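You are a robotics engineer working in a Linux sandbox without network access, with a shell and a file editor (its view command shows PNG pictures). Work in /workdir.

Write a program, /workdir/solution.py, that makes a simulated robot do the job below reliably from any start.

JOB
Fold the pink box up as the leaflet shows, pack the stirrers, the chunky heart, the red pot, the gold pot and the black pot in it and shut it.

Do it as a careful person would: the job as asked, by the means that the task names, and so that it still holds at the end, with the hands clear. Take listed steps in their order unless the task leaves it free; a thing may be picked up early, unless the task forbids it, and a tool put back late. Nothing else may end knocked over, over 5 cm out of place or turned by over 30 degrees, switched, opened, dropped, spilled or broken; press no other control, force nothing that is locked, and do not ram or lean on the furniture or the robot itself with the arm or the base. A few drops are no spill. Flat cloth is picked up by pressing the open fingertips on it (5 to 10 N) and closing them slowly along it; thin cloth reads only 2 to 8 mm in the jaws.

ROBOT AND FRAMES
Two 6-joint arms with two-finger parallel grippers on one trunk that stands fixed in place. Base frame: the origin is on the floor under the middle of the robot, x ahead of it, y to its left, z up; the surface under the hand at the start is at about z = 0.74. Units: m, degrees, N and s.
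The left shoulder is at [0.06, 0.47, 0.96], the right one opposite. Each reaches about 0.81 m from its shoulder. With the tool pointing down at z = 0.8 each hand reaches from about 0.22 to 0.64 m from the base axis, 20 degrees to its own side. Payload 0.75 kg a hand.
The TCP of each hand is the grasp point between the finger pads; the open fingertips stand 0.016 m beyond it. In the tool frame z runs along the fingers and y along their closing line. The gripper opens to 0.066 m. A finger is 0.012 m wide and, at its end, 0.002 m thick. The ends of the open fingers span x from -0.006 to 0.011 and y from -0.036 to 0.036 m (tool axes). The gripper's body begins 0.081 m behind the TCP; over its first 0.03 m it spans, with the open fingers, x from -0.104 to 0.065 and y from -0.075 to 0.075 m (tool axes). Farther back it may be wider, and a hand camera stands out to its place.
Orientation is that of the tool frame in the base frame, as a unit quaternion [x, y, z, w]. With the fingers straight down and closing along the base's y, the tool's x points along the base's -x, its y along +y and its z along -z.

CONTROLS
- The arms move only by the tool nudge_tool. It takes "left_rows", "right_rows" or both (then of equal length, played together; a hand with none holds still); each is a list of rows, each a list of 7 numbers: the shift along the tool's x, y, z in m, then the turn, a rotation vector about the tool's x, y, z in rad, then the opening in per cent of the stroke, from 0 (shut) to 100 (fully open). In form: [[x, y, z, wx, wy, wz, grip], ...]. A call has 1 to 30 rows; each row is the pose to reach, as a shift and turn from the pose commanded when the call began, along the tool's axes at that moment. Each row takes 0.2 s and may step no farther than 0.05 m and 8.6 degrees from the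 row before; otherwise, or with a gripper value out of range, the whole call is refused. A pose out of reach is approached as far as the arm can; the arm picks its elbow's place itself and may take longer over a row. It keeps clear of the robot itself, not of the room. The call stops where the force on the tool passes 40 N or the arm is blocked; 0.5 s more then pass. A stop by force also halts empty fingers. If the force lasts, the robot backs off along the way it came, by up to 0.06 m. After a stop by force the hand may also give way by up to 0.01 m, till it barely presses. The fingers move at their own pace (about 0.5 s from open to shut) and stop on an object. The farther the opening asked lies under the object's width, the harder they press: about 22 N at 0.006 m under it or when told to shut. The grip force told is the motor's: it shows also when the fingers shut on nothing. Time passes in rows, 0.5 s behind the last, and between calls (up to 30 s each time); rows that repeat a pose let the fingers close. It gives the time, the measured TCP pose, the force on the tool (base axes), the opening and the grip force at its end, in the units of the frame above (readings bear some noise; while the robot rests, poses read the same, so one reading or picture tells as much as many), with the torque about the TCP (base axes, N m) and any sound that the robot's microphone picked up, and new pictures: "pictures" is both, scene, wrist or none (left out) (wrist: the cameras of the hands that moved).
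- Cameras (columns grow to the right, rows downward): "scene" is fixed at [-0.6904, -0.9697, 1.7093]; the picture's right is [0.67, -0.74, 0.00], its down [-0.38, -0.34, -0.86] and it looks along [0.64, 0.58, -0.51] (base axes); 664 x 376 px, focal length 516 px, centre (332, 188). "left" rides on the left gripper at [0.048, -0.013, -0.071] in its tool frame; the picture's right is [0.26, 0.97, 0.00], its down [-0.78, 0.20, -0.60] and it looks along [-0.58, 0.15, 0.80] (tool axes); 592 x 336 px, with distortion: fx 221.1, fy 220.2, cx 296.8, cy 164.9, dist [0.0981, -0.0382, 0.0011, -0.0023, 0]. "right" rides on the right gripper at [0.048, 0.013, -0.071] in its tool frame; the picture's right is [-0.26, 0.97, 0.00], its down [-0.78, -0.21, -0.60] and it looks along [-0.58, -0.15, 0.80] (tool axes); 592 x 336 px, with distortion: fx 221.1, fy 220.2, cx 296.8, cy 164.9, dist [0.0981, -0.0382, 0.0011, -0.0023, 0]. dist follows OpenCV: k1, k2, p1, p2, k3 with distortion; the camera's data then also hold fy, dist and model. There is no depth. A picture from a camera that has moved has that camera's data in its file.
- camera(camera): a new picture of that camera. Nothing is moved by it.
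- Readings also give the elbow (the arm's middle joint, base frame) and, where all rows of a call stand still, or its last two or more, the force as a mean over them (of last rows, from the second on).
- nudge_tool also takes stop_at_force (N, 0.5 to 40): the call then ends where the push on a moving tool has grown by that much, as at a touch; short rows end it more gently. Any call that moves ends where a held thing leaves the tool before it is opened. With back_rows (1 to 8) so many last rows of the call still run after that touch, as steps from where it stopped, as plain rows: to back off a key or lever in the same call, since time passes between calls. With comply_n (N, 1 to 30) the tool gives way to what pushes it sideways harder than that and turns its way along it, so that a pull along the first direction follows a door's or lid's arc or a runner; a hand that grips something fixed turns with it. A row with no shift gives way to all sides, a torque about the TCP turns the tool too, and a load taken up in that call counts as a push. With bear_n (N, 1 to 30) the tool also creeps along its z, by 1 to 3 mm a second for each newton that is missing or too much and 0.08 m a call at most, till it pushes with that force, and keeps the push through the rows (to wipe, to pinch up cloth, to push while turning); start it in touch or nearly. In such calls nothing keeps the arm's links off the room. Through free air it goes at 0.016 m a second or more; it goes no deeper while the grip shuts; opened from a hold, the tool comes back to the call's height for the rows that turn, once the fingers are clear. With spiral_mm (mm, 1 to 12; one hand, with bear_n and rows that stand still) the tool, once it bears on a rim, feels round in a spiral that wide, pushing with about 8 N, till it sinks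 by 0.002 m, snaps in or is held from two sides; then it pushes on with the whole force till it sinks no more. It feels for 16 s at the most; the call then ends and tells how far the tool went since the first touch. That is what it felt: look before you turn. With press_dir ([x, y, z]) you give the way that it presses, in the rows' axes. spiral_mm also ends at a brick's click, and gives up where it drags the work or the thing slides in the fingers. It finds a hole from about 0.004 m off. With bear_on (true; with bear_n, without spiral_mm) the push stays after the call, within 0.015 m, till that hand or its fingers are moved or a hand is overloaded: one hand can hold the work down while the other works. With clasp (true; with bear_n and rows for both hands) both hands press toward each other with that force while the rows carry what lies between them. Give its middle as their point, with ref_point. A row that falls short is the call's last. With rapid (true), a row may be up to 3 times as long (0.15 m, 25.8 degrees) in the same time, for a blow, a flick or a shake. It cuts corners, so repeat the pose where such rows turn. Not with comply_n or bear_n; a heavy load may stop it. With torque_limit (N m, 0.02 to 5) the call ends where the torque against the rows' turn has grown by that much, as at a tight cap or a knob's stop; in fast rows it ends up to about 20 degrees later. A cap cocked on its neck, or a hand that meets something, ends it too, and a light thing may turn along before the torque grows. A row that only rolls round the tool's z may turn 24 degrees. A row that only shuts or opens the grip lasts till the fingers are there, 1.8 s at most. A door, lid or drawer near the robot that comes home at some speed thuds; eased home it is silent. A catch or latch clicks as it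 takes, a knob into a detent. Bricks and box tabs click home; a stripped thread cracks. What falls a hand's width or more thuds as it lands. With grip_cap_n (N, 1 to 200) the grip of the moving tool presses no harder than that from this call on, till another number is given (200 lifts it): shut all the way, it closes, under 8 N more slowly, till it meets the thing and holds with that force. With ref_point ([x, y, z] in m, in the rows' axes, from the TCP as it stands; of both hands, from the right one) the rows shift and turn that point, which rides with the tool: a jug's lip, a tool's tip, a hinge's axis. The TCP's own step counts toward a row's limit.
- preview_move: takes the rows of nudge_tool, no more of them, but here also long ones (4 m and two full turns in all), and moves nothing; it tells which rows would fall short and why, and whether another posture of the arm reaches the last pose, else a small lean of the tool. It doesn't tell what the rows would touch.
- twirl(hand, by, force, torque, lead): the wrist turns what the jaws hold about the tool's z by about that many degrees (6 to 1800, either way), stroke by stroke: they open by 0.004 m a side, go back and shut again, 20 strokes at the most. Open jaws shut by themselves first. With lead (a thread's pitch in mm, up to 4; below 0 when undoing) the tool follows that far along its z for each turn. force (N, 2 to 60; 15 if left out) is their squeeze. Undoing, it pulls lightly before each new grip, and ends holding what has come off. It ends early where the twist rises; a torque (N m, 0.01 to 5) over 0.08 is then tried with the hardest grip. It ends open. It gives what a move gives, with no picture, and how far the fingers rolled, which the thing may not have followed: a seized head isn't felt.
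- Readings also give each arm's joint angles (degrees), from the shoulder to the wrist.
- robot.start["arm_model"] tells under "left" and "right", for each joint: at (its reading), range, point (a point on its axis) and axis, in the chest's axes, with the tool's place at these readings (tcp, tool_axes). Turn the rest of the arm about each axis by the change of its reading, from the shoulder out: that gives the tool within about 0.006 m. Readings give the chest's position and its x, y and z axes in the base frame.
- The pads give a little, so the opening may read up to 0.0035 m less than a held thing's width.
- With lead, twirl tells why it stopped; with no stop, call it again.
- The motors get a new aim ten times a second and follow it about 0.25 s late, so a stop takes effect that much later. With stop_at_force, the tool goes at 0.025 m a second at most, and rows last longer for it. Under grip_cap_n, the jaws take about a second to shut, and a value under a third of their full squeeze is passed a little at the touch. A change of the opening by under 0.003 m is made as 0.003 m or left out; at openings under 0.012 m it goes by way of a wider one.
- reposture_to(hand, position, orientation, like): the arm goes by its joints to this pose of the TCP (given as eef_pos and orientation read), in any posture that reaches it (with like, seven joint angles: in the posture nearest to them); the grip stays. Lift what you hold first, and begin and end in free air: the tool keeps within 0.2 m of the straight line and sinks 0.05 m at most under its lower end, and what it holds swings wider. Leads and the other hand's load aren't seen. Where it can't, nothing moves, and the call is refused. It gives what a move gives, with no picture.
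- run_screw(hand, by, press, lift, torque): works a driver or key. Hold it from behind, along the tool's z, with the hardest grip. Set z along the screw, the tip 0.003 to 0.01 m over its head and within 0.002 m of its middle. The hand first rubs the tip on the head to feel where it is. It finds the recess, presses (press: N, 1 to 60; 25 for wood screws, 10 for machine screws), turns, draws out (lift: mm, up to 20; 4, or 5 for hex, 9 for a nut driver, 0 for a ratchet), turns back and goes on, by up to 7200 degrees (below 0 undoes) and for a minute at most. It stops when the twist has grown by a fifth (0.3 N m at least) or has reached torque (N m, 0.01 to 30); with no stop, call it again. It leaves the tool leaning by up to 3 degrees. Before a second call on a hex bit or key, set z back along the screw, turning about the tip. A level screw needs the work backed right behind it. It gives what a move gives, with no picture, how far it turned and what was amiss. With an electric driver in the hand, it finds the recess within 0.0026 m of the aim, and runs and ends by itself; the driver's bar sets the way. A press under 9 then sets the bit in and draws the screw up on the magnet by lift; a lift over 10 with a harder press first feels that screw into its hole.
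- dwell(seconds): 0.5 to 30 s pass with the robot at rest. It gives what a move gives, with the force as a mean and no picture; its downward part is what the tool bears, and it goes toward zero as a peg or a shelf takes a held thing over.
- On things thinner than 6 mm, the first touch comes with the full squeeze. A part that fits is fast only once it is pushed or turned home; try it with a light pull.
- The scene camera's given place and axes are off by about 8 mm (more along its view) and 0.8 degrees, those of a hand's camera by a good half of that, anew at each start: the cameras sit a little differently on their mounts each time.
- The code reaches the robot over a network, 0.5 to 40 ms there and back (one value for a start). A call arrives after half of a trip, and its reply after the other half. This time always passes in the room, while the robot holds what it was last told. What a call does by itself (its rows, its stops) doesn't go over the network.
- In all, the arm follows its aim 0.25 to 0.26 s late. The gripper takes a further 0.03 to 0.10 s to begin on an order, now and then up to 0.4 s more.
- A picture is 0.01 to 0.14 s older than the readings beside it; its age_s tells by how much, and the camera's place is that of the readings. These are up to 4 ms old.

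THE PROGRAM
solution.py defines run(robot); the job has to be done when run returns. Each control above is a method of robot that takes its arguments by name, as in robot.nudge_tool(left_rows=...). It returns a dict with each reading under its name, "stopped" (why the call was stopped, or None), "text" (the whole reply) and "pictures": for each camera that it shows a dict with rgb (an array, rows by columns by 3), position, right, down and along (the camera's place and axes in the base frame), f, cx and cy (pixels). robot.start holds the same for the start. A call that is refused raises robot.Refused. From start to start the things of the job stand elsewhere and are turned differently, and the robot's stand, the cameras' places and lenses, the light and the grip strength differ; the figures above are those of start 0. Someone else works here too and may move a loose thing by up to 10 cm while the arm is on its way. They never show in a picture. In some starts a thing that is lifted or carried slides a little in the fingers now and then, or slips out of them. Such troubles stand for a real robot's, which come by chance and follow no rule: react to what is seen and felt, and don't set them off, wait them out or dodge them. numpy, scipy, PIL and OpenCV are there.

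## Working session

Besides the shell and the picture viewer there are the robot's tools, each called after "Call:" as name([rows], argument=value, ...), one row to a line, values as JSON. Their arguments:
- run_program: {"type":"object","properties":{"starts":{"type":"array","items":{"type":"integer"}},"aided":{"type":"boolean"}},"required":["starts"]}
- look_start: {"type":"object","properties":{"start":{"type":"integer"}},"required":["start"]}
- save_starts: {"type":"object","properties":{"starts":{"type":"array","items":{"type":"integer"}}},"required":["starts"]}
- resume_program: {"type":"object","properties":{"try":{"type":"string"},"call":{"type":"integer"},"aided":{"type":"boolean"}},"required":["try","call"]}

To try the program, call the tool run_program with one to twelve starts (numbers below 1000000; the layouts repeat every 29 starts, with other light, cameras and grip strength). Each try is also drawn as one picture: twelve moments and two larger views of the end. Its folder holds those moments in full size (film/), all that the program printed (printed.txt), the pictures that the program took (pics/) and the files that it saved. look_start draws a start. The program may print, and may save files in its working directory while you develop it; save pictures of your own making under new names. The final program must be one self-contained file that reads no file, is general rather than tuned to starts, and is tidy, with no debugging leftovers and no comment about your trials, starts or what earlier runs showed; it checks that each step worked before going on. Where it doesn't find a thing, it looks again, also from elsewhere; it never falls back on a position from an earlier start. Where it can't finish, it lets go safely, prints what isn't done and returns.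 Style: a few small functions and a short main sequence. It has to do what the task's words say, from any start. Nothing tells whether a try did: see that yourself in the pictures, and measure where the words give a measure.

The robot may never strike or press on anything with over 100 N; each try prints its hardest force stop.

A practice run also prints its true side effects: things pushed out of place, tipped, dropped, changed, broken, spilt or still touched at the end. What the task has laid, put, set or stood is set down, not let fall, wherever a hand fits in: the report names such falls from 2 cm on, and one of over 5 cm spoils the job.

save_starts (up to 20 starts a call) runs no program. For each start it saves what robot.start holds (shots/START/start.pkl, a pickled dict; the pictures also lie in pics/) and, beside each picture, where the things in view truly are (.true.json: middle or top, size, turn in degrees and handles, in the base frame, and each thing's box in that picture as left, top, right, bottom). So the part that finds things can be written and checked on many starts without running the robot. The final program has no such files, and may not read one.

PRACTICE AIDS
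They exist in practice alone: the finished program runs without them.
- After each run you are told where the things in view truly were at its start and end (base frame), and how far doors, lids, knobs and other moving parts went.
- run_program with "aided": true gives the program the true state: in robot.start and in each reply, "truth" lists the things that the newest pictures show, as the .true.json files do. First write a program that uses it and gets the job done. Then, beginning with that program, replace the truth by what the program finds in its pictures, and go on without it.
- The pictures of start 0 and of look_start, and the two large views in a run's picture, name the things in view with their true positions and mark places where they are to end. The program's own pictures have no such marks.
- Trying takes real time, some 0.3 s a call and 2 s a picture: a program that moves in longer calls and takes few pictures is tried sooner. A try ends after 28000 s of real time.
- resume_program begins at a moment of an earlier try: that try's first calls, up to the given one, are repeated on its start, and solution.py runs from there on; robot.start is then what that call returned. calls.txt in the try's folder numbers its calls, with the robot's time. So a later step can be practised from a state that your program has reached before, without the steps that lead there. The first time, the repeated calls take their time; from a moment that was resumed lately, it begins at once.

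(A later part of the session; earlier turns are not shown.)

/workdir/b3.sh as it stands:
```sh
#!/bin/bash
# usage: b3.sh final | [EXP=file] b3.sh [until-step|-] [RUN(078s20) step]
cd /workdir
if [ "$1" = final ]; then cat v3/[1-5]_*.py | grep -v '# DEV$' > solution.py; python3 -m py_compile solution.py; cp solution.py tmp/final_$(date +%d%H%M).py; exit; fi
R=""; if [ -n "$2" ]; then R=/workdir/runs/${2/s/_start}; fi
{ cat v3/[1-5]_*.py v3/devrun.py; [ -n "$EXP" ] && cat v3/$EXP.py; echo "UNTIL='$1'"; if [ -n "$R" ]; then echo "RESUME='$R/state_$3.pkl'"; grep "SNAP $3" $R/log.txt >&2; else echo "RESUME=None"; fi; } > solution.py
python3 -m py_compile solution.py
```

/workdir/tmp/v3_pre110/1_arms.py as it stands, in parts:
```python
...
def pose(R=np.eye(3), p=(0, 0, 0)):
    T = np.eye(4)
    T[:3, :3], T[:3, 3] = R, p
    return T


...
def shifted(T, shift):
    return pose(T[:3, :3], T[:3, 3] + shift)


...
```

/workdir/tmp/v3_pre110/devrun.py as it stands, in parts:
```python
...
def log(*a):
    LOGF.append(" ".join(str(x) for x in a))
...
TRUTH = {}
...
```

```bash
cd /workdir && cat > v3/e_end.py <<'EOF'
_put_in, _puts = put_in, [0]
def put_in(rig, thing, grip, put):
    _puts[0] += 1
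    if _puts[0] == 1:
        put = shifted(put, [0, SHIFT, 0]) @ pose(p=-0.0 * Z)
        log("BAD PUT", SHIFT)
    _put_in(rig, thing, grip, put)
    log("    stirrers", TRUTH["stirrers"]["centre"], TRUTH["stirrers"]["tilt"])
SHIFT = 0.036
EOF
EXP=e_end ./b3.sh - 111s47 pack_things
```

```text
== SNAP pack_things 649
```

Call:
resume_program(try="111_start47", call=649, aided=true)

```text
start 47: the program ran to its end; ended at 1702 s after 210 calls; force stops 0; side effects: none; picture: runs/114_start47/film.png
truly, at the start (base frame, m): pink box middle [0.412, -0.142, 0.741], turned -169.0 degrees; pink box inside top [0.412, -0.144, 0.743], turned -169.0 degrees; chunky heart middle [0.376, 0.243, 0.749], turned -104.0 degrees; red pot middle [0.318, 0.14, 0.755], turned -164.0 degrees; gold pot middle [0.58, 0.227, 0.755], turned 98.0 degrees; black pot middle [0.396, 0.155, 0.755], turned -22.0 degrees; pink box front wall middle [0.391, -0.032, 0.741], turned to -0.0 degrees (shut 90.0, open 0.0); pink box right front ear middle [0.271, -0.054, 0.741], turned to -0.0 degrees (shut 90.0, open 0.0); pink box right side middle [0.292, -0.165, 0.741], turned to 0.0 degrees (shut 90.0, open 0.0); pink box wall top middle [0.386, -0.003, 0.741], turned to -0.0 degrees (shut 90.0, open 0.0); pink box inner wall middle [0.381, 0.024, 0.741], turned to -0.0 degrees (shut 90.0, open 0.0); pink box back wall middle [0.432, -0.253, 0.741], turned to -0.0 degrees (shut 90.0, open 0.0); pink box right back ear middle [0.312, -0.274, 0.741], turned to 0.0 degrees (shut 90.0, open 0.0); pink box left front ear middle [0.511, -0.009, 0.741], turned to -0.0 degrees (shut 90.0, open 0.0); pink box left side middle [0.532, -0.12, 0.741], turned to 0.0 degrees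 (shut 90.0, open 0.0); pink box left back ear middle [0.552, -0.23, 0.741], turned to 0.0 degrees (shut 90.0, open 0.0)
truly, at the end (base frame, m): pink box middle [0.376, -0.061, 0.741], turned -179.0 degrees; pink box back wall middle [0.377, -0.148, 0.767], turned to 87.3 degrees (shut 90.0, open 0.0); pink box wall top middle [0.375, 0.023, 0.792], turned to 90.7 degrees (shut 90.0, open 0.0); pink box lid middle [0.376, -0.068, 0.797], turned to 89.2 degrees (shut 90.0, open 0.0); pink box front wall middle [0.375, 0.026, 0.767], turned to 89.4 degrees (shut 90.0, open 0.0); pink box lid flap middle [0.375, 0.015, 0.781], turned to 89.7 degrees (shut 90.0, open 0.0); pink box right lid wing middle [0.285, -0.065, 0.778], turned to 93.8 degrees (shut 90.0, open 0.0); pink box right side middle [0.279, -0.062, 0.767], turned to 89.5 degrees (shut 90.0, open 0.0); pink box left side middle [0.472, -0.059, 0.767], turned to 89.5 degrees (shut 90.0, open 0.0)
truly, parts that move: pink box front wall turns from 90 (shut) to 0 (open) degrees: -0 at the start, -0 to 89.5 on the way, 89.4 at the end; pink box right front ear turns from 90 (shut) to 0 (open) degrees: -0 at the start, -0 to 89.6 on the way, 89.6 at the end; pink box right side turns from 90 (shut) to 0 (open) degrees: 0 at the start, 0 to 89.6 on the way, 89.5 at the end; pink box wall top turns from 90 (shut) to 0 (open) degrees: -0 at the start, -0 to 93.3 on the way, 90.7 at the end; pink box inner wall turns from 90 (shut) to 0 (open) degrees: -0 at the start, -0 to 88.5 on the way, 88.5 at the end; pink box back wall turns from 90 (shut) to 0 (open) degrees: -0 at the start, -0 to 90.5 on the way, 87.3 at the end; pink box right back ear turns from 90 (shut) to 0 (open) degrees: 0 at the start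, 0 to 90 on the way, 89.4 at the end; pink box left front ear turns from 90 (shut) to 0 (open) degrees: -0 at the start, -0 to -0 on the way, -0 at the end
uble("the box is not found")
<run_path>.Trouble: the box is not found
```

```bash
cd /workdir && cut -c1-130 runs/114_start47/log.txt | grep -v "l 0\.[78]" | sed -n '/BAD PUT/,$p' | grep -v "red  0\|gold 0\|blac 0"
```

```text
BAD PUT 0.036
[681]    put 0.0189 [-4.5  7.6 20.7]  
    stirrers [0.319, -0.037, 0.776] 27
[687] #12 stir 0.56 [326 -53] (([  7, -16]), 27)
[689] #13 stir 0.45 [309 -61] (([-10, -24]), 27)
[691] #14 stir 0.28 [219 -10] (([-100,   27]), 27)
[693] #15 stir 0.24 [715  90] (([396, 127]), 27)
[695] #16 stir 0.19 [354 204] (([ 35, 241]), 27)
[697] #17 stir 0.35 [319 -74] (([  0, -37]), 27)
[699] #18 stir 0.20 [442 -50] (([123, -13]), 27)
[701] #19 stir 0.20 [529 255] (([210, 292]), 27)
[703] #20 stir 0.25 [218 195] (([-101,  232]), 27)
[705] #21 stir 0.64 [319 -53] (([  0, -16]), 27)
[707] #22 stir 0.20 [715 417] (([396, 454]), 27)
[709] #23 stir 0.32 [211 594] (([-108,  631]), 27)
   rim [ 0.0256 -0.0729] [0.0831 0.0401]
[713] #25 chun 0.91 [379 241] (([ 3, -2]), 0)
[715] #26 chun 0.95 [381 238] (([ 5, -5]), 0)
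[717] #27 chun 0.78 [380 237] (([ 4, -6]), 0)
[719]    gripped 0.0467  
[723]    put 0.0467 [-10.5  15.2   6. ]  
    stirrers [0.319, -0.037, 0.776] 27
[729] #29 chun 0.88 [ 414 -111] (([-2, -8]), 0)
   rim [-0.0697  0.0152] [-0.0163  0.066 ]
[739]    gripped 0.0334  
[743]    put 0.0334 [ 2.1 -3.3  3.8]  
    stirrers [0.319, -0.037, 0.776] 27
   rim [-0.0052  0.0363] [0.0294 0.0709]
[759]    gripped 0.0334  
[763]    put 0.0334 [ 0.9 -1.4  2.9]  
    stirrers [0.319, -0.037, 0.776] 27
   rim [-0.0597 -0.0557] [-0.0251 -0.0211]
[779]    gripped 0.0334  
[783]    put 0.0334 [-6.1 10.8  4.8]  
    stirrers [0.319, -0.037, 0.776] 27
   rim [-0.0124 -0.016 ] [0.0222 0.0186]
== SNAP shut_lid 790
[792] #48r 0.79 [372 -71 180] [-3 -7 -1] BW:35/35 L:-1/-1
[808]    flap pushed [ 0.0004 -0.0808  0.0935] LF=84 
[809]    lid down [-0.0044 -0.0725  0.0597] BW=87 L=83 LF=103 
flap tip -0.07498490933120638 0.03297048585738239
[817]    lid pressed [-0.0018 -0.0613  0.0621] IW=88 L=90 WT=91 
[822]    let up  
[824] #52 stir 0.27 [218   9] (([-103,   50]), 0)
[826] #53 stir 0.23 [715  89] (([394, 130]), 0)
[828] #54 stir 0.20 [352 206] (([ 31, 247]), 0)
[830] #55 stir 0.27 [180 -40] (([-141,    1]), 0)
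[832] #56 stir 0.20 [442 -49] (([121,  -8]), 0)
[834] #57 stir 0.19 [529 257] (([208, 298]), 0)
[836] #58 stir 0.25 [218 195] (([-103,  236]), 0)
[838] #59 stir 0.27 [ 215 -161] (([-106, -120]), 0)
[840] #60 stir 0.20 [715 418] (([394, 459]), 0)
[842] #61 stir 0.32 [209 594] (([-112,  635]), 0)
RETRY  pack_things(rig, box)
    ~~~~~~~~~~~^^^^^^^^^^
  File "solution.py", line 1586, in pack_things
    seek(rig, thing, places)
    ~~~~^^^^^^^^^^^^^^^^^^^^
  File "solution.py", line 1443, in seek
    raise Trouble(f"the {thing.name} cannot be found")
<run_path>.Trouble: the stirrers cannot be found

[849] #62r 0.48 [371 -67 180] [-5 -6 -1] BW:84/87 LF:60/90 L:77/89
[851] #63r 0.45 [373 -66 180] [-3 -5 -1] BW:83/87 LF:60/90 L:77/89
[853] #64r 0.77 [373 -68 180] [-3 -7 -1] BW:83/87 LF:60/90 L:91/89
[855] #65r 0.51 [373 -67 180] [-3 -6 -1] BW:85/87 LF:60/90 L:80/89
[857] #66r 0.84 [373 -68 180] [-3 -7 -1] BW:81/87 LF:60/90 L:91/89
[859] #67r 0.50 [372 -67 180] [-4 -6 -1] BW:84/87 LF:60/90 L:80/89
ox, frame)
    ~~~~~~~~~^^^^^^^^^^^^^^^^^
  File "solution.py", line 1687, in clear_way
    pack_things(rig, box)
    ~~~~~~~~~~~^^^^^^^^^^
  File "solution.py", line 1586, in pack_things
    seek(rig, thing, places)
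    ~~~~^^^^^^^^^^^^^^^^^^^^
  File "solution.py", line 1443, in seek
    raise Trouble(f"the {thing.name} cannot be found")
<run_path>.Trouble: the stirrers cannot be found

During handling of the above exception, another exception occurred:

Traceback (most recent call last):
  File "solution.py", line 1848, in run
    carry_out(step, rig, box)
    ~~~~~~~~~^^^^^^^^^^^^^^^^
  File "solution.py", line 1741, in carry_out
    step(rig, box)
    ~~~~^^^^^^^^^^
  File "solution.py", line 1705, in shut_lid
    frame = box.look(rig.right, LID_VIEW, *guesses)
  File "solution.py", line 874, in look
    raise Trouble("the box is not found")
<run_path>.Trouble: the box is not found

real 210 cpu 55
```

```bash
cd /workdir && ls && wc -l v3/*.py && cat b3.sh
```

```text
__pycache__
b2.sh
b3.sh
base_torque.py
build.sh
clear.py
dev.py
fit0.py
fit1.py
fit2.py
fit3.py
fit4.py
fit5.py
fit6.py
fit7.py
hist.py
last.sh
mont.py
old
pics
roll.sh
runs
shots
solution.py
src
start0
sum.sh
tmp
v2
v3
  422 v3/1_arms.py
  478 v3/2_see.py
  438 v3/3_fold.py
  253 v3/4_pack.py
  162 v3/5_shut.py
   70 v3/dev.py
  114 v3/devrun.py
   11 v3/e_drop.py
    9 v3/e_end.py
   10 v3/e_miss.py
   14 v3/e_peek.py
    2 v3/e_text.py
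    5 v3/e_wing.py
 1988 total
#!/bin/bash
# usage: b3.sh final | [EXP=file] b3.sh [until-step|-] [RUN(078s20) step]
cd /workdir
if [ "$1" = final ]; then cat v3/[1-5]_*.py | grep -v '# DEV$' > solution.py; python3 -m py_compile solution.py; cp solution.py tmp/final_$(date +%d%H%M).py; exit; fi
R=""; if [ -n "$2" ]; then R=/workdir/runs/${2/s/_start}; fi
{ cat v3/[1-5]_*.py v3/devrun.py; [ -n "$EXP" ] && cat v3/$EXP.py; echo "UNTIL='$1'"; if [ -n "$R" ]; then echo "RESUME='$R/state_$3.pkl'"; grep "SNAP $3" $R/log.txt >&2; else echo "RESUME=None"; fi; } > solution.py
python3 -m py_compile solution.py
```

```bash
cd /workdir && cat v3/4_pack.py v3/5_shut.py
```

```text
# ------------------------------------------------------------------------------------------------ the things to pack

def arc(x, y, radius, start, end):
    return [(x + radius * np.cos(a), y + radius * np.sin(a)) for a in np.radians(np.arange(start, end + 1, 15))]


class Thing:
    """A thing's look, its grips and its berth in the box, given in mm and degrees.

    It shows its colours, the last one in its middle, between the heights of `band`, and looks the same after a turn
    by `period`. A grip is (x, y, azimuth, roll). The berth is a spot with the hand's lean and azimuth there."""

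    def __init__(self, name, colours, outline, band, period, width, grips, berth):
        self.name, self.colours, self.period = name, colours, period
        self.outline, self.band, self.width = np.array(outline) / 1000, np.array(band) / 1000, width / 1000
        self.grips = [(np.array([x, y]) / 1000, *np.radians([azimuth, roll])) for x, y, azimuth, roll in grips]
        self.spot, (self.lean, self.facing) = np.array(berth[:2]) / 1000, berth[2:]
        rim = np.vstack([np.linspace(a, b, int(np.linalg.norm(b - a) / 0.005) + 1, endpoint=False)
                         for a, b in zip(self.outline, np.roll(self.outline, -1, 0))])
        self.cloud = np.vstack([np.c_[rim * size, np.full(len(rim), self.band[1] * level)]
                                for size, level in ((1, 0.6), (1, 1), (0.5, 1))])

    def stencil(self, yaw, cell):
        """Weights that give 1 on a map of its footprint and 0 on an even one."""
        half = int((np.linalg.norm(self.outline, axis=1).max() + 0.007) / cell)
        inside = np.zeros((2 * half + 1,) * 2, np.uint8)
        corners = self.outline @ rz(yaw)[:2, :2].T / cell + half
        cv2.fillPoly(inside, [np.round(corners * 16).astype(np.int32)], 1, shift=4)
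        ring = (ndimage.distance_transform_edt(inside == 0) * cell < 0.0061) & (inside == 0)
        return (inside / inside.sum() - ring / ring.sum()).astype(np.float32) / 2


def pot(colour, berth):
    grips = [(0, 0, azimuth, 0) for azimuth in range(0, 360, 15)]
    return Thing(f"{colour} pot", [colour], arc(0, 0, 17.3, 0, 345), (20, 31), 0, 35, grips, berth)


THINGS = [Thing("stirrers", ["wood", "teal"], mirrored([(56.5, -10), (56.5, 10)]), (0, 17), 180, 20,
                [(0, 0, azimuth, roll) for azimuth in (0, 180) for roll in (0, -12, 12, -24, 24)], (52, -6, 23, 75)),
          Thing("chunky heart", ["wood"], [(0, -24.7), *arc(11.2, 8.8, 15.8, -45, 120), *arc(-11.2, 8.8, 15.8, 45, 225)],
                (0, 18), 360, 47, [(s * 5.6, 3.2, azimuth - s * 45, 0) for s in (1, -1) for azimuth in (0, 180)],
                (-48, 33, 34, 121)),
          pot("red", (14, 50, 24, 120)), pot("gold", (-42, -42, 13, 90)), pot("black", (4, -3, 21, 130))]


def coloured(view, colours, vivid):
    """+1 where the picture has one of the colours, at least so vivid, -1 elsewhere and 0 where the fingers hide it."""
    r, g, b = np.moveaxis(cv2.GaussianBlur(view.rgb, (0, 0), 0.7), 2, 0)
    value = np.maximum(r, np.maximum(g, b)) + 5
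    warm, yellow, burnt = (r - g) / value, (g - b) / value, view.burnt > 0.5
    palest = np.interp(g, [245, 253], [0.14, 0.07])
    masks = {"red": warm > 0.55 * vivid,
             "gold": (yellow > 0.38 * vivid) & (burnt | (warm > 0.15 * vivid)),
             "black": (value * vivid < 0.55 * np.median(value[view.free > 0])) & (np.abs(warm) < 0.25),
             "wood": (yellow > palest * vivid) & (yellow < 0.45) & (burnt | (warm > 0)) & (warm < 0.33),
             "teal": warm < -0.35}
    return view.free * (2 * np.any([masks[colour] for colour in colours], 0).astype(np.float32) - 1)


def locate(view, thing, near, span, vivid=1.0):
    """How well, up to 1, and where within `span` of a guess the thing's footprint suits the picture best."""
    whole, middle = coloured(view, thing.colours, vivid), coloured(view, thing.colours[-1:], vivid)
    camera, fine_turns = view.camera(), range(-8, 9, 2) if thing.period else [0]
    for cell, reach, turns in ((0.002, span, range(0, thing.period + 1, 10)), (0.0007, 0.005, fine_turns)):
        count = int((reach + 0.066) / cell)
        ys, xs = cell * np.mgrid[-count:count + 1, -count:count + 1]
        layers = [apply(near, np.stack([xs, ys, np.full_like(xs, z)], -1)) for z in thing.band]
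        footprint = np.minimum(*[sample(whole, view.pixels(camera, pts)) * view.shows(camera, pts) for pts in layers])
        weight = (0.8 + 0.2 * sample(middle, view.pixels(camera, layers[1]))) * (np.maximum(abs(xs), abs(ys)) <= reach)
        options = []
        for yaw in np.radians(turns):
            scores = weight * cv2.filter2D(footprint, -1, thing.stencil(yaw, cell), borderType=cv2.BORDER_CONSTANT)
            options.append((scores.max(), slid(near, [xs.flat[scores.argmax()], ys.flat[scores.argmax()], yaw])))
        score, near = best(options)
    return score, near


# ----------------------------------------------------------------------------------------------------------- packing

CARRY = 0.07
STAND_EDGE = np.array([0.17, 0.833])
# spots that together give the left hand's camera a view of all that it reaches of the table
LOOKOUTS = [(0.38, 0.17), (0.53, 0.2), (0.37, 0.33), (0.33, 0.04), (0.5, 0.06),
            (0.52, 0.38), (0.27, 0.2), (0.38, -0.08), (0.62, 0.25), (0.3, 0.45)]


def seek(rig, thing, places):
    """Looks for a thing where it was last and then all over the table, noting the place of every thing that is seen."""
    arm, likeliest = rig.left, (0.4, None)
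    lookouts = [(x, y, 0) for x, y in LOOKOUTS]
    if thing in places:
        x, y = places.pop(thing)[:2, 3]
        lookouts[:0] = (x, y, 0), (x, y, -50)
    for x, y, turn in lookouts:
        way = [x, y, TABLE] - SHOULDER[arm.hand]
        rig.swing(arm, viewpoint(arm, [x, y, TABLE], np.degrees(np.arctan2(way[1], way[0])) + turn, 8, 0, 0.3), gap=STROKE)
        view = rig.look(arm)
        seen = {other: locate(view, other, flat(x, y, 0), 0.18) for other in THINGS}
        places.update({other: place for other, (score, place) in seen.items() if score > 0.66})
        noted(rig, view, thing, seen)  # DEV
        if thing in places:
            return places[thing]
        likeliest = best([likeliest, seen[thing]])
    if likeliest[1] is None:
        raise Trouble(f"the {thing.name} cannot be found")
    return places.setdefault(thing, likeliest[1])


def hand_cloud(gap):
    """Points on the fingers' edges, on their rail and under the camera, in the tool's frame."""
    root = [(-0.023, 0, -0.05), (0.023, 0, -0.05), (0.023, 0.029, -0.05), (-0.023, 0.029, -0.05)]
    finger = np.linspace(FINGER[:4], root, 15).reshape(-1, 3) + Y * gap / 2
    rail = np.mgrid[-0.02:0.021:0.02, -0.075:0.076:0.015, -0.081:-0.08].reshape(3, -1).T
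    camera = np.mgrid[0.035:0.066:0.01, -0.035:0.011:0.009, -0.072:-0.07].reshape(3, -1).T
    return np.vstack([finger, finger * [1, -1, 1], rail, camera])


def gets_to(arm, T, gap):
    """Whether the arm reaches a pose with ease and with the hand clear of the robot's stand."""
    if not arm.at_ease(T):
        return False
    pts = apply(fk(arm.hand, arm.motors(T)), hand_cloud(gap))
    return np.hypot(*np.maximum(pts[:, ::2] - STAND_EDGE, 0).T).min() > 0.016


def grasp_at(thing, lean, spot, azimuth, roll=0.0):
    """The hand on a thing that stands on a spot, with the camera on the side of the wrist."""
    way, height = rz(azimuth)[:, 0], thing.band[1]
    middle, pointing = pose(rotmat(roll * way), [*spot, height / 2 + 0.008 * abs(roll)]), slant(way, lean)
    return hand_at(middle, pointing * (0.3 * height - 0.001), pointing, np.cross(Z, way))


def room(obstacles, poses, cloud):
    """The clearance of a cloud of points at each pose, as far as it matters."""
    return obstacles.query([apply(T, cloud) for T in poses], distance_upper_bound=0.01)[0].min(1).clip(0, 0.009)


def grip_options(arm, obstacles, thing, place, lean):
    """The grips in the thing's frame that the arm gets to, rated by their clearance, the wrist's ease and their roll."""
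    options, gap = [], thing.width + 0.022
    for grip in (grasp_at(thing, lean, *grip) for grip in thing.grips):
        take = place @ grip
        if gets_to(arm, take, gap) and arm.reaches(raised(take, CARRY)):
            q = arm.motors(take)
            ease = min(q[4], 0.6) - 0.1 * abs(q[3]) - 0.1 * abs(q[5])
            options.append((room(obstacles, [take], hand_cloud(gap))[0] + 0.005 * ease - 0.04 * abs(take[2, 1]), grip))
    return options


def put_options(arm, obstacles, box, thing, grip, lean):
    """The hand's poses in the box that the arm reaches, rated by their clearance and their nearness to the berth."""
    spots, options = thing.spot + 0.008 * np.mgrid[-14:15, -9:10].reshape(2, -1).T, []
    spots = spots[(np.abs(spots) < [0.075, 0.066]).all(1)]
    cloud = np.vstack([hand_cloud(thing.width + 0.006), apply(inv(grip), thing.cloud)])
    for turn in (0, -20, 20):
        puts = [raised(grasp_at(thing, lean, spot, np.radians(thing.facing + turn)), CARD) for spot in spots]
        scores = room(obstacles, [box.place @ put for put in puts], cloud[apply(puts[0], cloud)[:, 2] > 0.012])
        scores -= 0.15 * np.linalg.norm(spots - thing.spot, axis=1) + 5e-5 * abs(turn)
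        chosen = next((i for i in np.argsort(-scores) if arm.at_ease(box.place @ puts[i])), None)
        if chosen is not None:
            options.append((scores[chosen], puts[chosen]))
    return options


def plan(arm, box, thing, places):
    """The grip in the thing's frame and the hand's pose in the box that best keep clear of the walls and the others."""
    others = [apply(place, other.cloud) for other, place in places.items() if other is not thing]
    obstacles, options = cKDTree(np.vstack([apply(box.place, surface(box.angles, 0.004)), *others])), []
    for lean in range(10 + (thing.lean - 10) % 7, 42, 7):
        grips = grip_options(arm, obstacles, thing, places[thing], lean)
        if grips:
            merit, grip = best(grips)
            options += [(score + 0.5 * merit - 1e-4 * abs(lean - thing.lean), grip, put)
                        for score, put in put_options(arm, obstacles, box, thing, grip, lean)]
    if not options:
        raise Trouble(f"the {thing.name} cannot be reached")
    return best(options)[1:]


def look_again(rig, thing, place, trusted):
    """A thing's exact place, or None if it has been moved. A trusted place holds where the thing is not made out."""
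    view = rig.look(rig.left)
    score, now = best([locate(view, thing, place, 0.03, vivid) for vivid in (1, 0.65)])
    noted(rig, view, thing, {thing: (score, now)})  # DEV
    if score < 0.45:
        return place if trusted else None
    distance, turn = apart(now, place)
    return now if distance < 0.018 and turn < 0.3 else None


def pick(rig, thing, place, grip, trusted):
    """Takes a thing up after a close look and another from just above it; tells whether it is in the fingers."""
    arm = rig.left
    close = arm.within_reach(place @ grip @ pose(p=-0.09 * Z))
    rig.swing(arm, close if gets_to(arm, close, STROKE) else raised(close, 0.035), gap=STROKE)
    place = look_again(rig, thing, place, trusted)
    if place is None or not arm.reaches(place @ grip):
        return False
    take = place @ grip
    rig.swing(arm, raised(take, 0.035), gap=thing.width + 0.022)
    if look_again(rig, thing, place, trusted) is not None:
        rig.go(arm, take, speed=0.01)
        rig.go(arm, take, take, gap=0, grip_cap_n=200)
        tru(rig, f"   gripped {arm.gap}")  # DEV
        if abs(arm.gap - thing.width) < 0.007:
            return rig.go(arm, raised(take, CARRY), speed=0.015)
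        rig.go(arm, take, gap=thing.width + 0.022)
    rig.go(arm, raised(take, CARRY))
    return False


def put_in(rig, thing, grip, put):
    """Carries what the left hand holds just over the walls and sets it down; gives up where it slips out."""
    arm, underside = rig.left, apply(inv(grip), np.c_[thing.outline, np.zeros(len(thing.outline))])
    way = [raised(T, TABLE + CARRY - apply(T, underside)[:, 2].min()) for T in arm.way_to(raised(put, CARRY))]
    if rig.go(arm, *way, speed=0.018) and rig.go(arm, raised(put, 0.015), speed=0.012):
        rig.go(arm, put, put, speed=0.005)
    tru(rig, f"   put {arm.gap} {arm.force}")  # DEV
    rig.go(arm, arm.aim, gap=arm.gap + 0.008)
    rig.go(arm, arm.within_reach(raised(arm.aim, 0.09)), speed=0.015)


def is_packed(box, thing, place, slack):
    """Whether all of a thing lies inside the walls and out of the way of the lid's flap and wings."""
    rim = apply(inv(box.place) @ place, thing.cloud)[:, :2]
    log("   rim", rim.min(0), rim.max(0)) if np.abs(rim).max() < 0.13 else 0  # DEV
    return bool(np.all((rim + slack > [-0.09, -0.071]) & (rim - slack < [0.09, 0.086])))


def pack_one(rig, box, thing, places):
    """Puts a thing in the box, again and again till it is seen to lie well there."""
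    for attempt in range(8):
        frame = box.look(rig.left, FRONT_VIEW)
        place = seek(rig, thing, places)
        if is_packed(box, thing, place, 0.002 * attempt):
            return
        grip, put = plan(rig.left, box, thing, places)
        if pick(rig, thing, place, grip, trusted=attempt > 1):
            put_in(rig, thing, grip, frame @ put)
            places[thing] = laid_flat(rig.left.aim @ inv(grip))
    raise Trouble(f"the {thing.name} cannot be put in the box")


def pack_things(rig, box):
    places = {}
    for thing in THINGS:
        if thing not in places:
            seek(rig, thing, places)
    for thing in THINGS:
        pack_one(rig, box, thing, places)
    rig.park(rig.left)


# -------------------------------------------------------------------------------------------------- shutting the lid

# the back wall's and the lid's angle, how far up the lid the right hand pushes, and the hand's lean
LID_PATH = [(55, 0, 0.14, 58), (75, 3, 0.13, 52), (88, 12, 0.125, 50), (89, 20, 0.113, 48), (89, 30, 0.1, 47),
            (89, 45, 0.066, 40), (89, 52, 0.058, 37), (89, 62, 0.06, 35), (89, 67, 0.06, 33)]


def behind_lid(frame, back, lid, along, lean, out=0.002):
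    """The open right hand with one finger on the lid and the other behind the back wall."""
    return hand_at(frame, [0, *on_lid(back, lid, along, out)], slant(-Y, lean), -Y, STROKE / 2)


def before_box(frame, y, z):
    """The shut left hand, pointing at the box from the front."""
    return hand_at(frame, [0, y - 0.002, z], slant(Y, 42), -Y)


def lid_states(*states):
    return [{"back wall": back, "lid": lid, "lid flap": flap} for back, lid, flap in states]


def lower_lid(rig, box, frame):
    """The right hand brings the lid two thirds of the way down, while the left one keeps the box from sliding."""
    left, right = rig.arms
    front = box.look(left, FRONT_VIEW)
    rig.swing(left, before_box(front, -0.12, 0.1), gap=0)
    rig.go(left, before_box(front, -0.11, 0.042))
    rig.go(left, before_box(front, -0.092, 0.042), speed=0.005)
    back, lid = box.angles["back wall"], box.angles.get("lid", 0)
    path = [step for step in LID_PATH[:-1] if step[0] + step[1] > back + lid + 10] + LID_PATH[-1:]
    along, lean = path[0][2] + 0.01, path[0][3] + 2
    rig.swing(right, behind_lid(frame, back, lid, along + 0.05, lean, 0.025), gap=STROKE)
    rig.go(right, behind_lid(frame, back, lid, along, lean, 0.02))
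    rig.go(right, *[behind_lid(frame, *step) for step in [(back, lid, along, lean), *path]], speed=0.005)
    rig.go(left, before_box(front, -0.13, 0.06), before_box(front, -0.15, 0.12))
    box.angles.update({"back wall": 90, "lid": 61})


def tuck_flap(rig, box, frame, more):
    """The left hand pushes the flap in behind the front wall while the lid goes down; tells whether it is in."""
    def at(lid, flap, along, out=0.0012):
        return before_box(front, *on_lid(90, lid, along, out, flap))

    def push(lid, flap, force):
        return force * front[:3, :3] @ rx(np.radians(90 + lid + flap))[:, 2]

    left, right = rig.arms
    front = box.look(left, FLAP_VIEW, *lid_states(*[(90, lid, box.angles["lid flap"]) for lid in (52, 61, 70)]))
    start, rest = box.angles["back wall"] + box.angles["lid"] - 90, box.angles["lid flap"]
    rig.swing(left, at(start, rest, 0.032, 0.04), gap=0)
    rig.go(left, at(start, rest, 0.032, 0.013))
    rig.go(left, *[at(start + 1, flap, 0.032) for flap in np.linspace(rest, 85, 4)], speed=0.004, push=push(start, 85, 3))
    tru(rig, f"   flap pushed {left.tip(front)}")  # DEV
    steps = [(start + 3, 103, 0.031, 32), (70, 112 + more, 0.03, 30),
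             (75, 114 + more, 0.028, 28), (80, 111 + more, 0.024, 26)]
    rig.move({left: [at(lid, flap, along) for lid, flap, along, _ in steps],
              right: [behind_lid(frame, 89, lid + 4, 0.06, lean) for lid, _, _, lean in steps]},
             pushes={left: push(80, 100, 5)}, speed=0.005)
    tru(rig, f"   lid down {left.tip(front)}")  # DEV
    rig.go(left, before_box(front, -0.1, 0.07), push=0 * Z, speed=0.01)
    rig.go(left, before_box(front, -0.14, 0.11))
    box.look(left, FLAP_VIEW, *lid_states((88, 83, 92), (90, 74, 89), (88, 82, 60), (88, 88, 88)))
    y, z = on_lid(box.angles["back wall"], box.angles["lid"], PANELS["lid flap"].width, flap=box.angles["lid flap"])
    log("flap tip", y, z)  # DEV
    return y > -0.084 and z < 0.05


def get_flap_in(rig, box, frame):
    """Tucks the flap in; where it lands on the front wall, the lid is let up and the flap bent further."""
    for more in (0, 6, 12):
        if tuck_flap(rig, box, frame, more):
            return
        rig.go(rig.right, behind_lid(frame, *LID_PATH[-1]), speed=0.004)
        box.angles["lid flap"] = 60
    raise Trouble("the lid's flap does not go in")


def press_lid(rig, box):
    """The left hand presses the lid and holds it till its creases have set; tells whether it has gone all the way down."""
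    arm = rig.left
    rig.swing(arm, before_box(box.place, -0.06, 0.115), gap=0)
    rig.go(arm, before_box(box.place, -0.06, 0.054), speed=0.004, push=-5 * Z)
    rig.press(arm, -10 * Z)
    rig.wait(9)
    tru(rig, f"   lid pressed {arm.tip(box.place)}")  # DEV
    return arm.tip(box.place)[2] < 0.0555


def clear_way(rig, box, frame):
    """The right hand lets a blocked lid up slowly, and whatever lies in its way is packed anew."""
    unpin(rig, rig.left)
    rig.go(rig.right, *[behind_lid(frame, *step) for step in LID_PATH[:0:-1]], speed=0.005)
    rig.park(rig.right)
    tru(rig, "   let up")  # DEV
    box.angles.update(*lid_states((50, 53, 60)))
    pack_things(rig, box)


def stays_shut(rig, box, frame):
    """Takes both hands off the lid and tells whether it is still down."""
    right = rig.right
    rig.go(right, *[raised(shifted(right.aim, back * frame[:3, 1]), up) for back, up in ((0.006, 0.006), (0.02, 0.16))])
    unpin(rig, rig.left)
    rig.park(right)
    box.look(rig.left, FLAP_VIEW, *lid_states((88, 94, 85), (88, 83, 92), (88, 70, 65), (88, 55, 60), (52, 53, 60)))
    rig.park(rig.left)
    return min(box.angles["back wall"], 90) + box.angles["lid"] > 176


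def shut_lid(rig, box):
    for _ in range(3):
        states = (box.angles["back wall"], box.angles.get("lid", 0)), (55, 35), (55, 55)
        guesses = [{"back wall": back + more, "lid": lid} for more in (-7, 0, 7) for back, lid in states]
        frame = box.look(rig.right, LID_VIEW, *guesses)
        was_open = box.angles["back wall"] + box.angles["lid"] < 160
        if was_open:
            lower_lid(rig, box, frame)
            get_flap_in(rig, box, frame)
        home = press_lid(rig, box)
        if was_open and not home:
            clear_way(rig, box, frame)
        elif stays_shut(rig, box, frame) and home:
            return
    raise Trouble("the lid does not stay shut")


# ----------------------------------------------------------------------------------------------------------- the job

STEPS = [raise_sides, fold_ears, raise_front, roll_inner_wall, raise_back, crease_lid, pack_things, shut_lid]


def let_go(rig):
    """Sets down what is carried, opens the fingers and takes both hands away."""
    rig.regain(rig.arms)
    for arm in rig.arms[::-1]:
        with suppress(Trouble, rig.robot.Refused):
            if arm.squeeze > 5 and arm.gap > 0.015 and arm.aim[2, 3] > TABLE + CARRY:
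                rig.go(arm, raised(arm.aim, TABLE + 0.02 - arm.aim[2, 3]), speed=0.005, stop_at_force=15)
            rig.go(arm, arm.aim, arm.aim, gap=min(STROKE, arm.gap + 0.012), push=0 * Z)
            rig.park(arm)


def carry_out(step, rig, box):
    """Does a step; after trouble it begins once more with free hands."""
    try:
        step(rig, box)
    except (Trouble, rig.robot.Refused):
        log("RETRY", traceback.format_exc()[-300:])  # DEV
        let_go(rig)
        step(rig, box)


def run(robot):
    rig, todo = Rig(robot), list(STEPS)
    try:
        box = Box(rig, calibrate(rig))
        while todo:
            carry_out(todo[0], rig, box)
            todo.pop(0)
    except Exception as trouble:
        let_go(rig)
        print(f"Stopped: {trouble}. Not done:", ", ".join(step.__name__.replace("_", " ") for step in todo))
```

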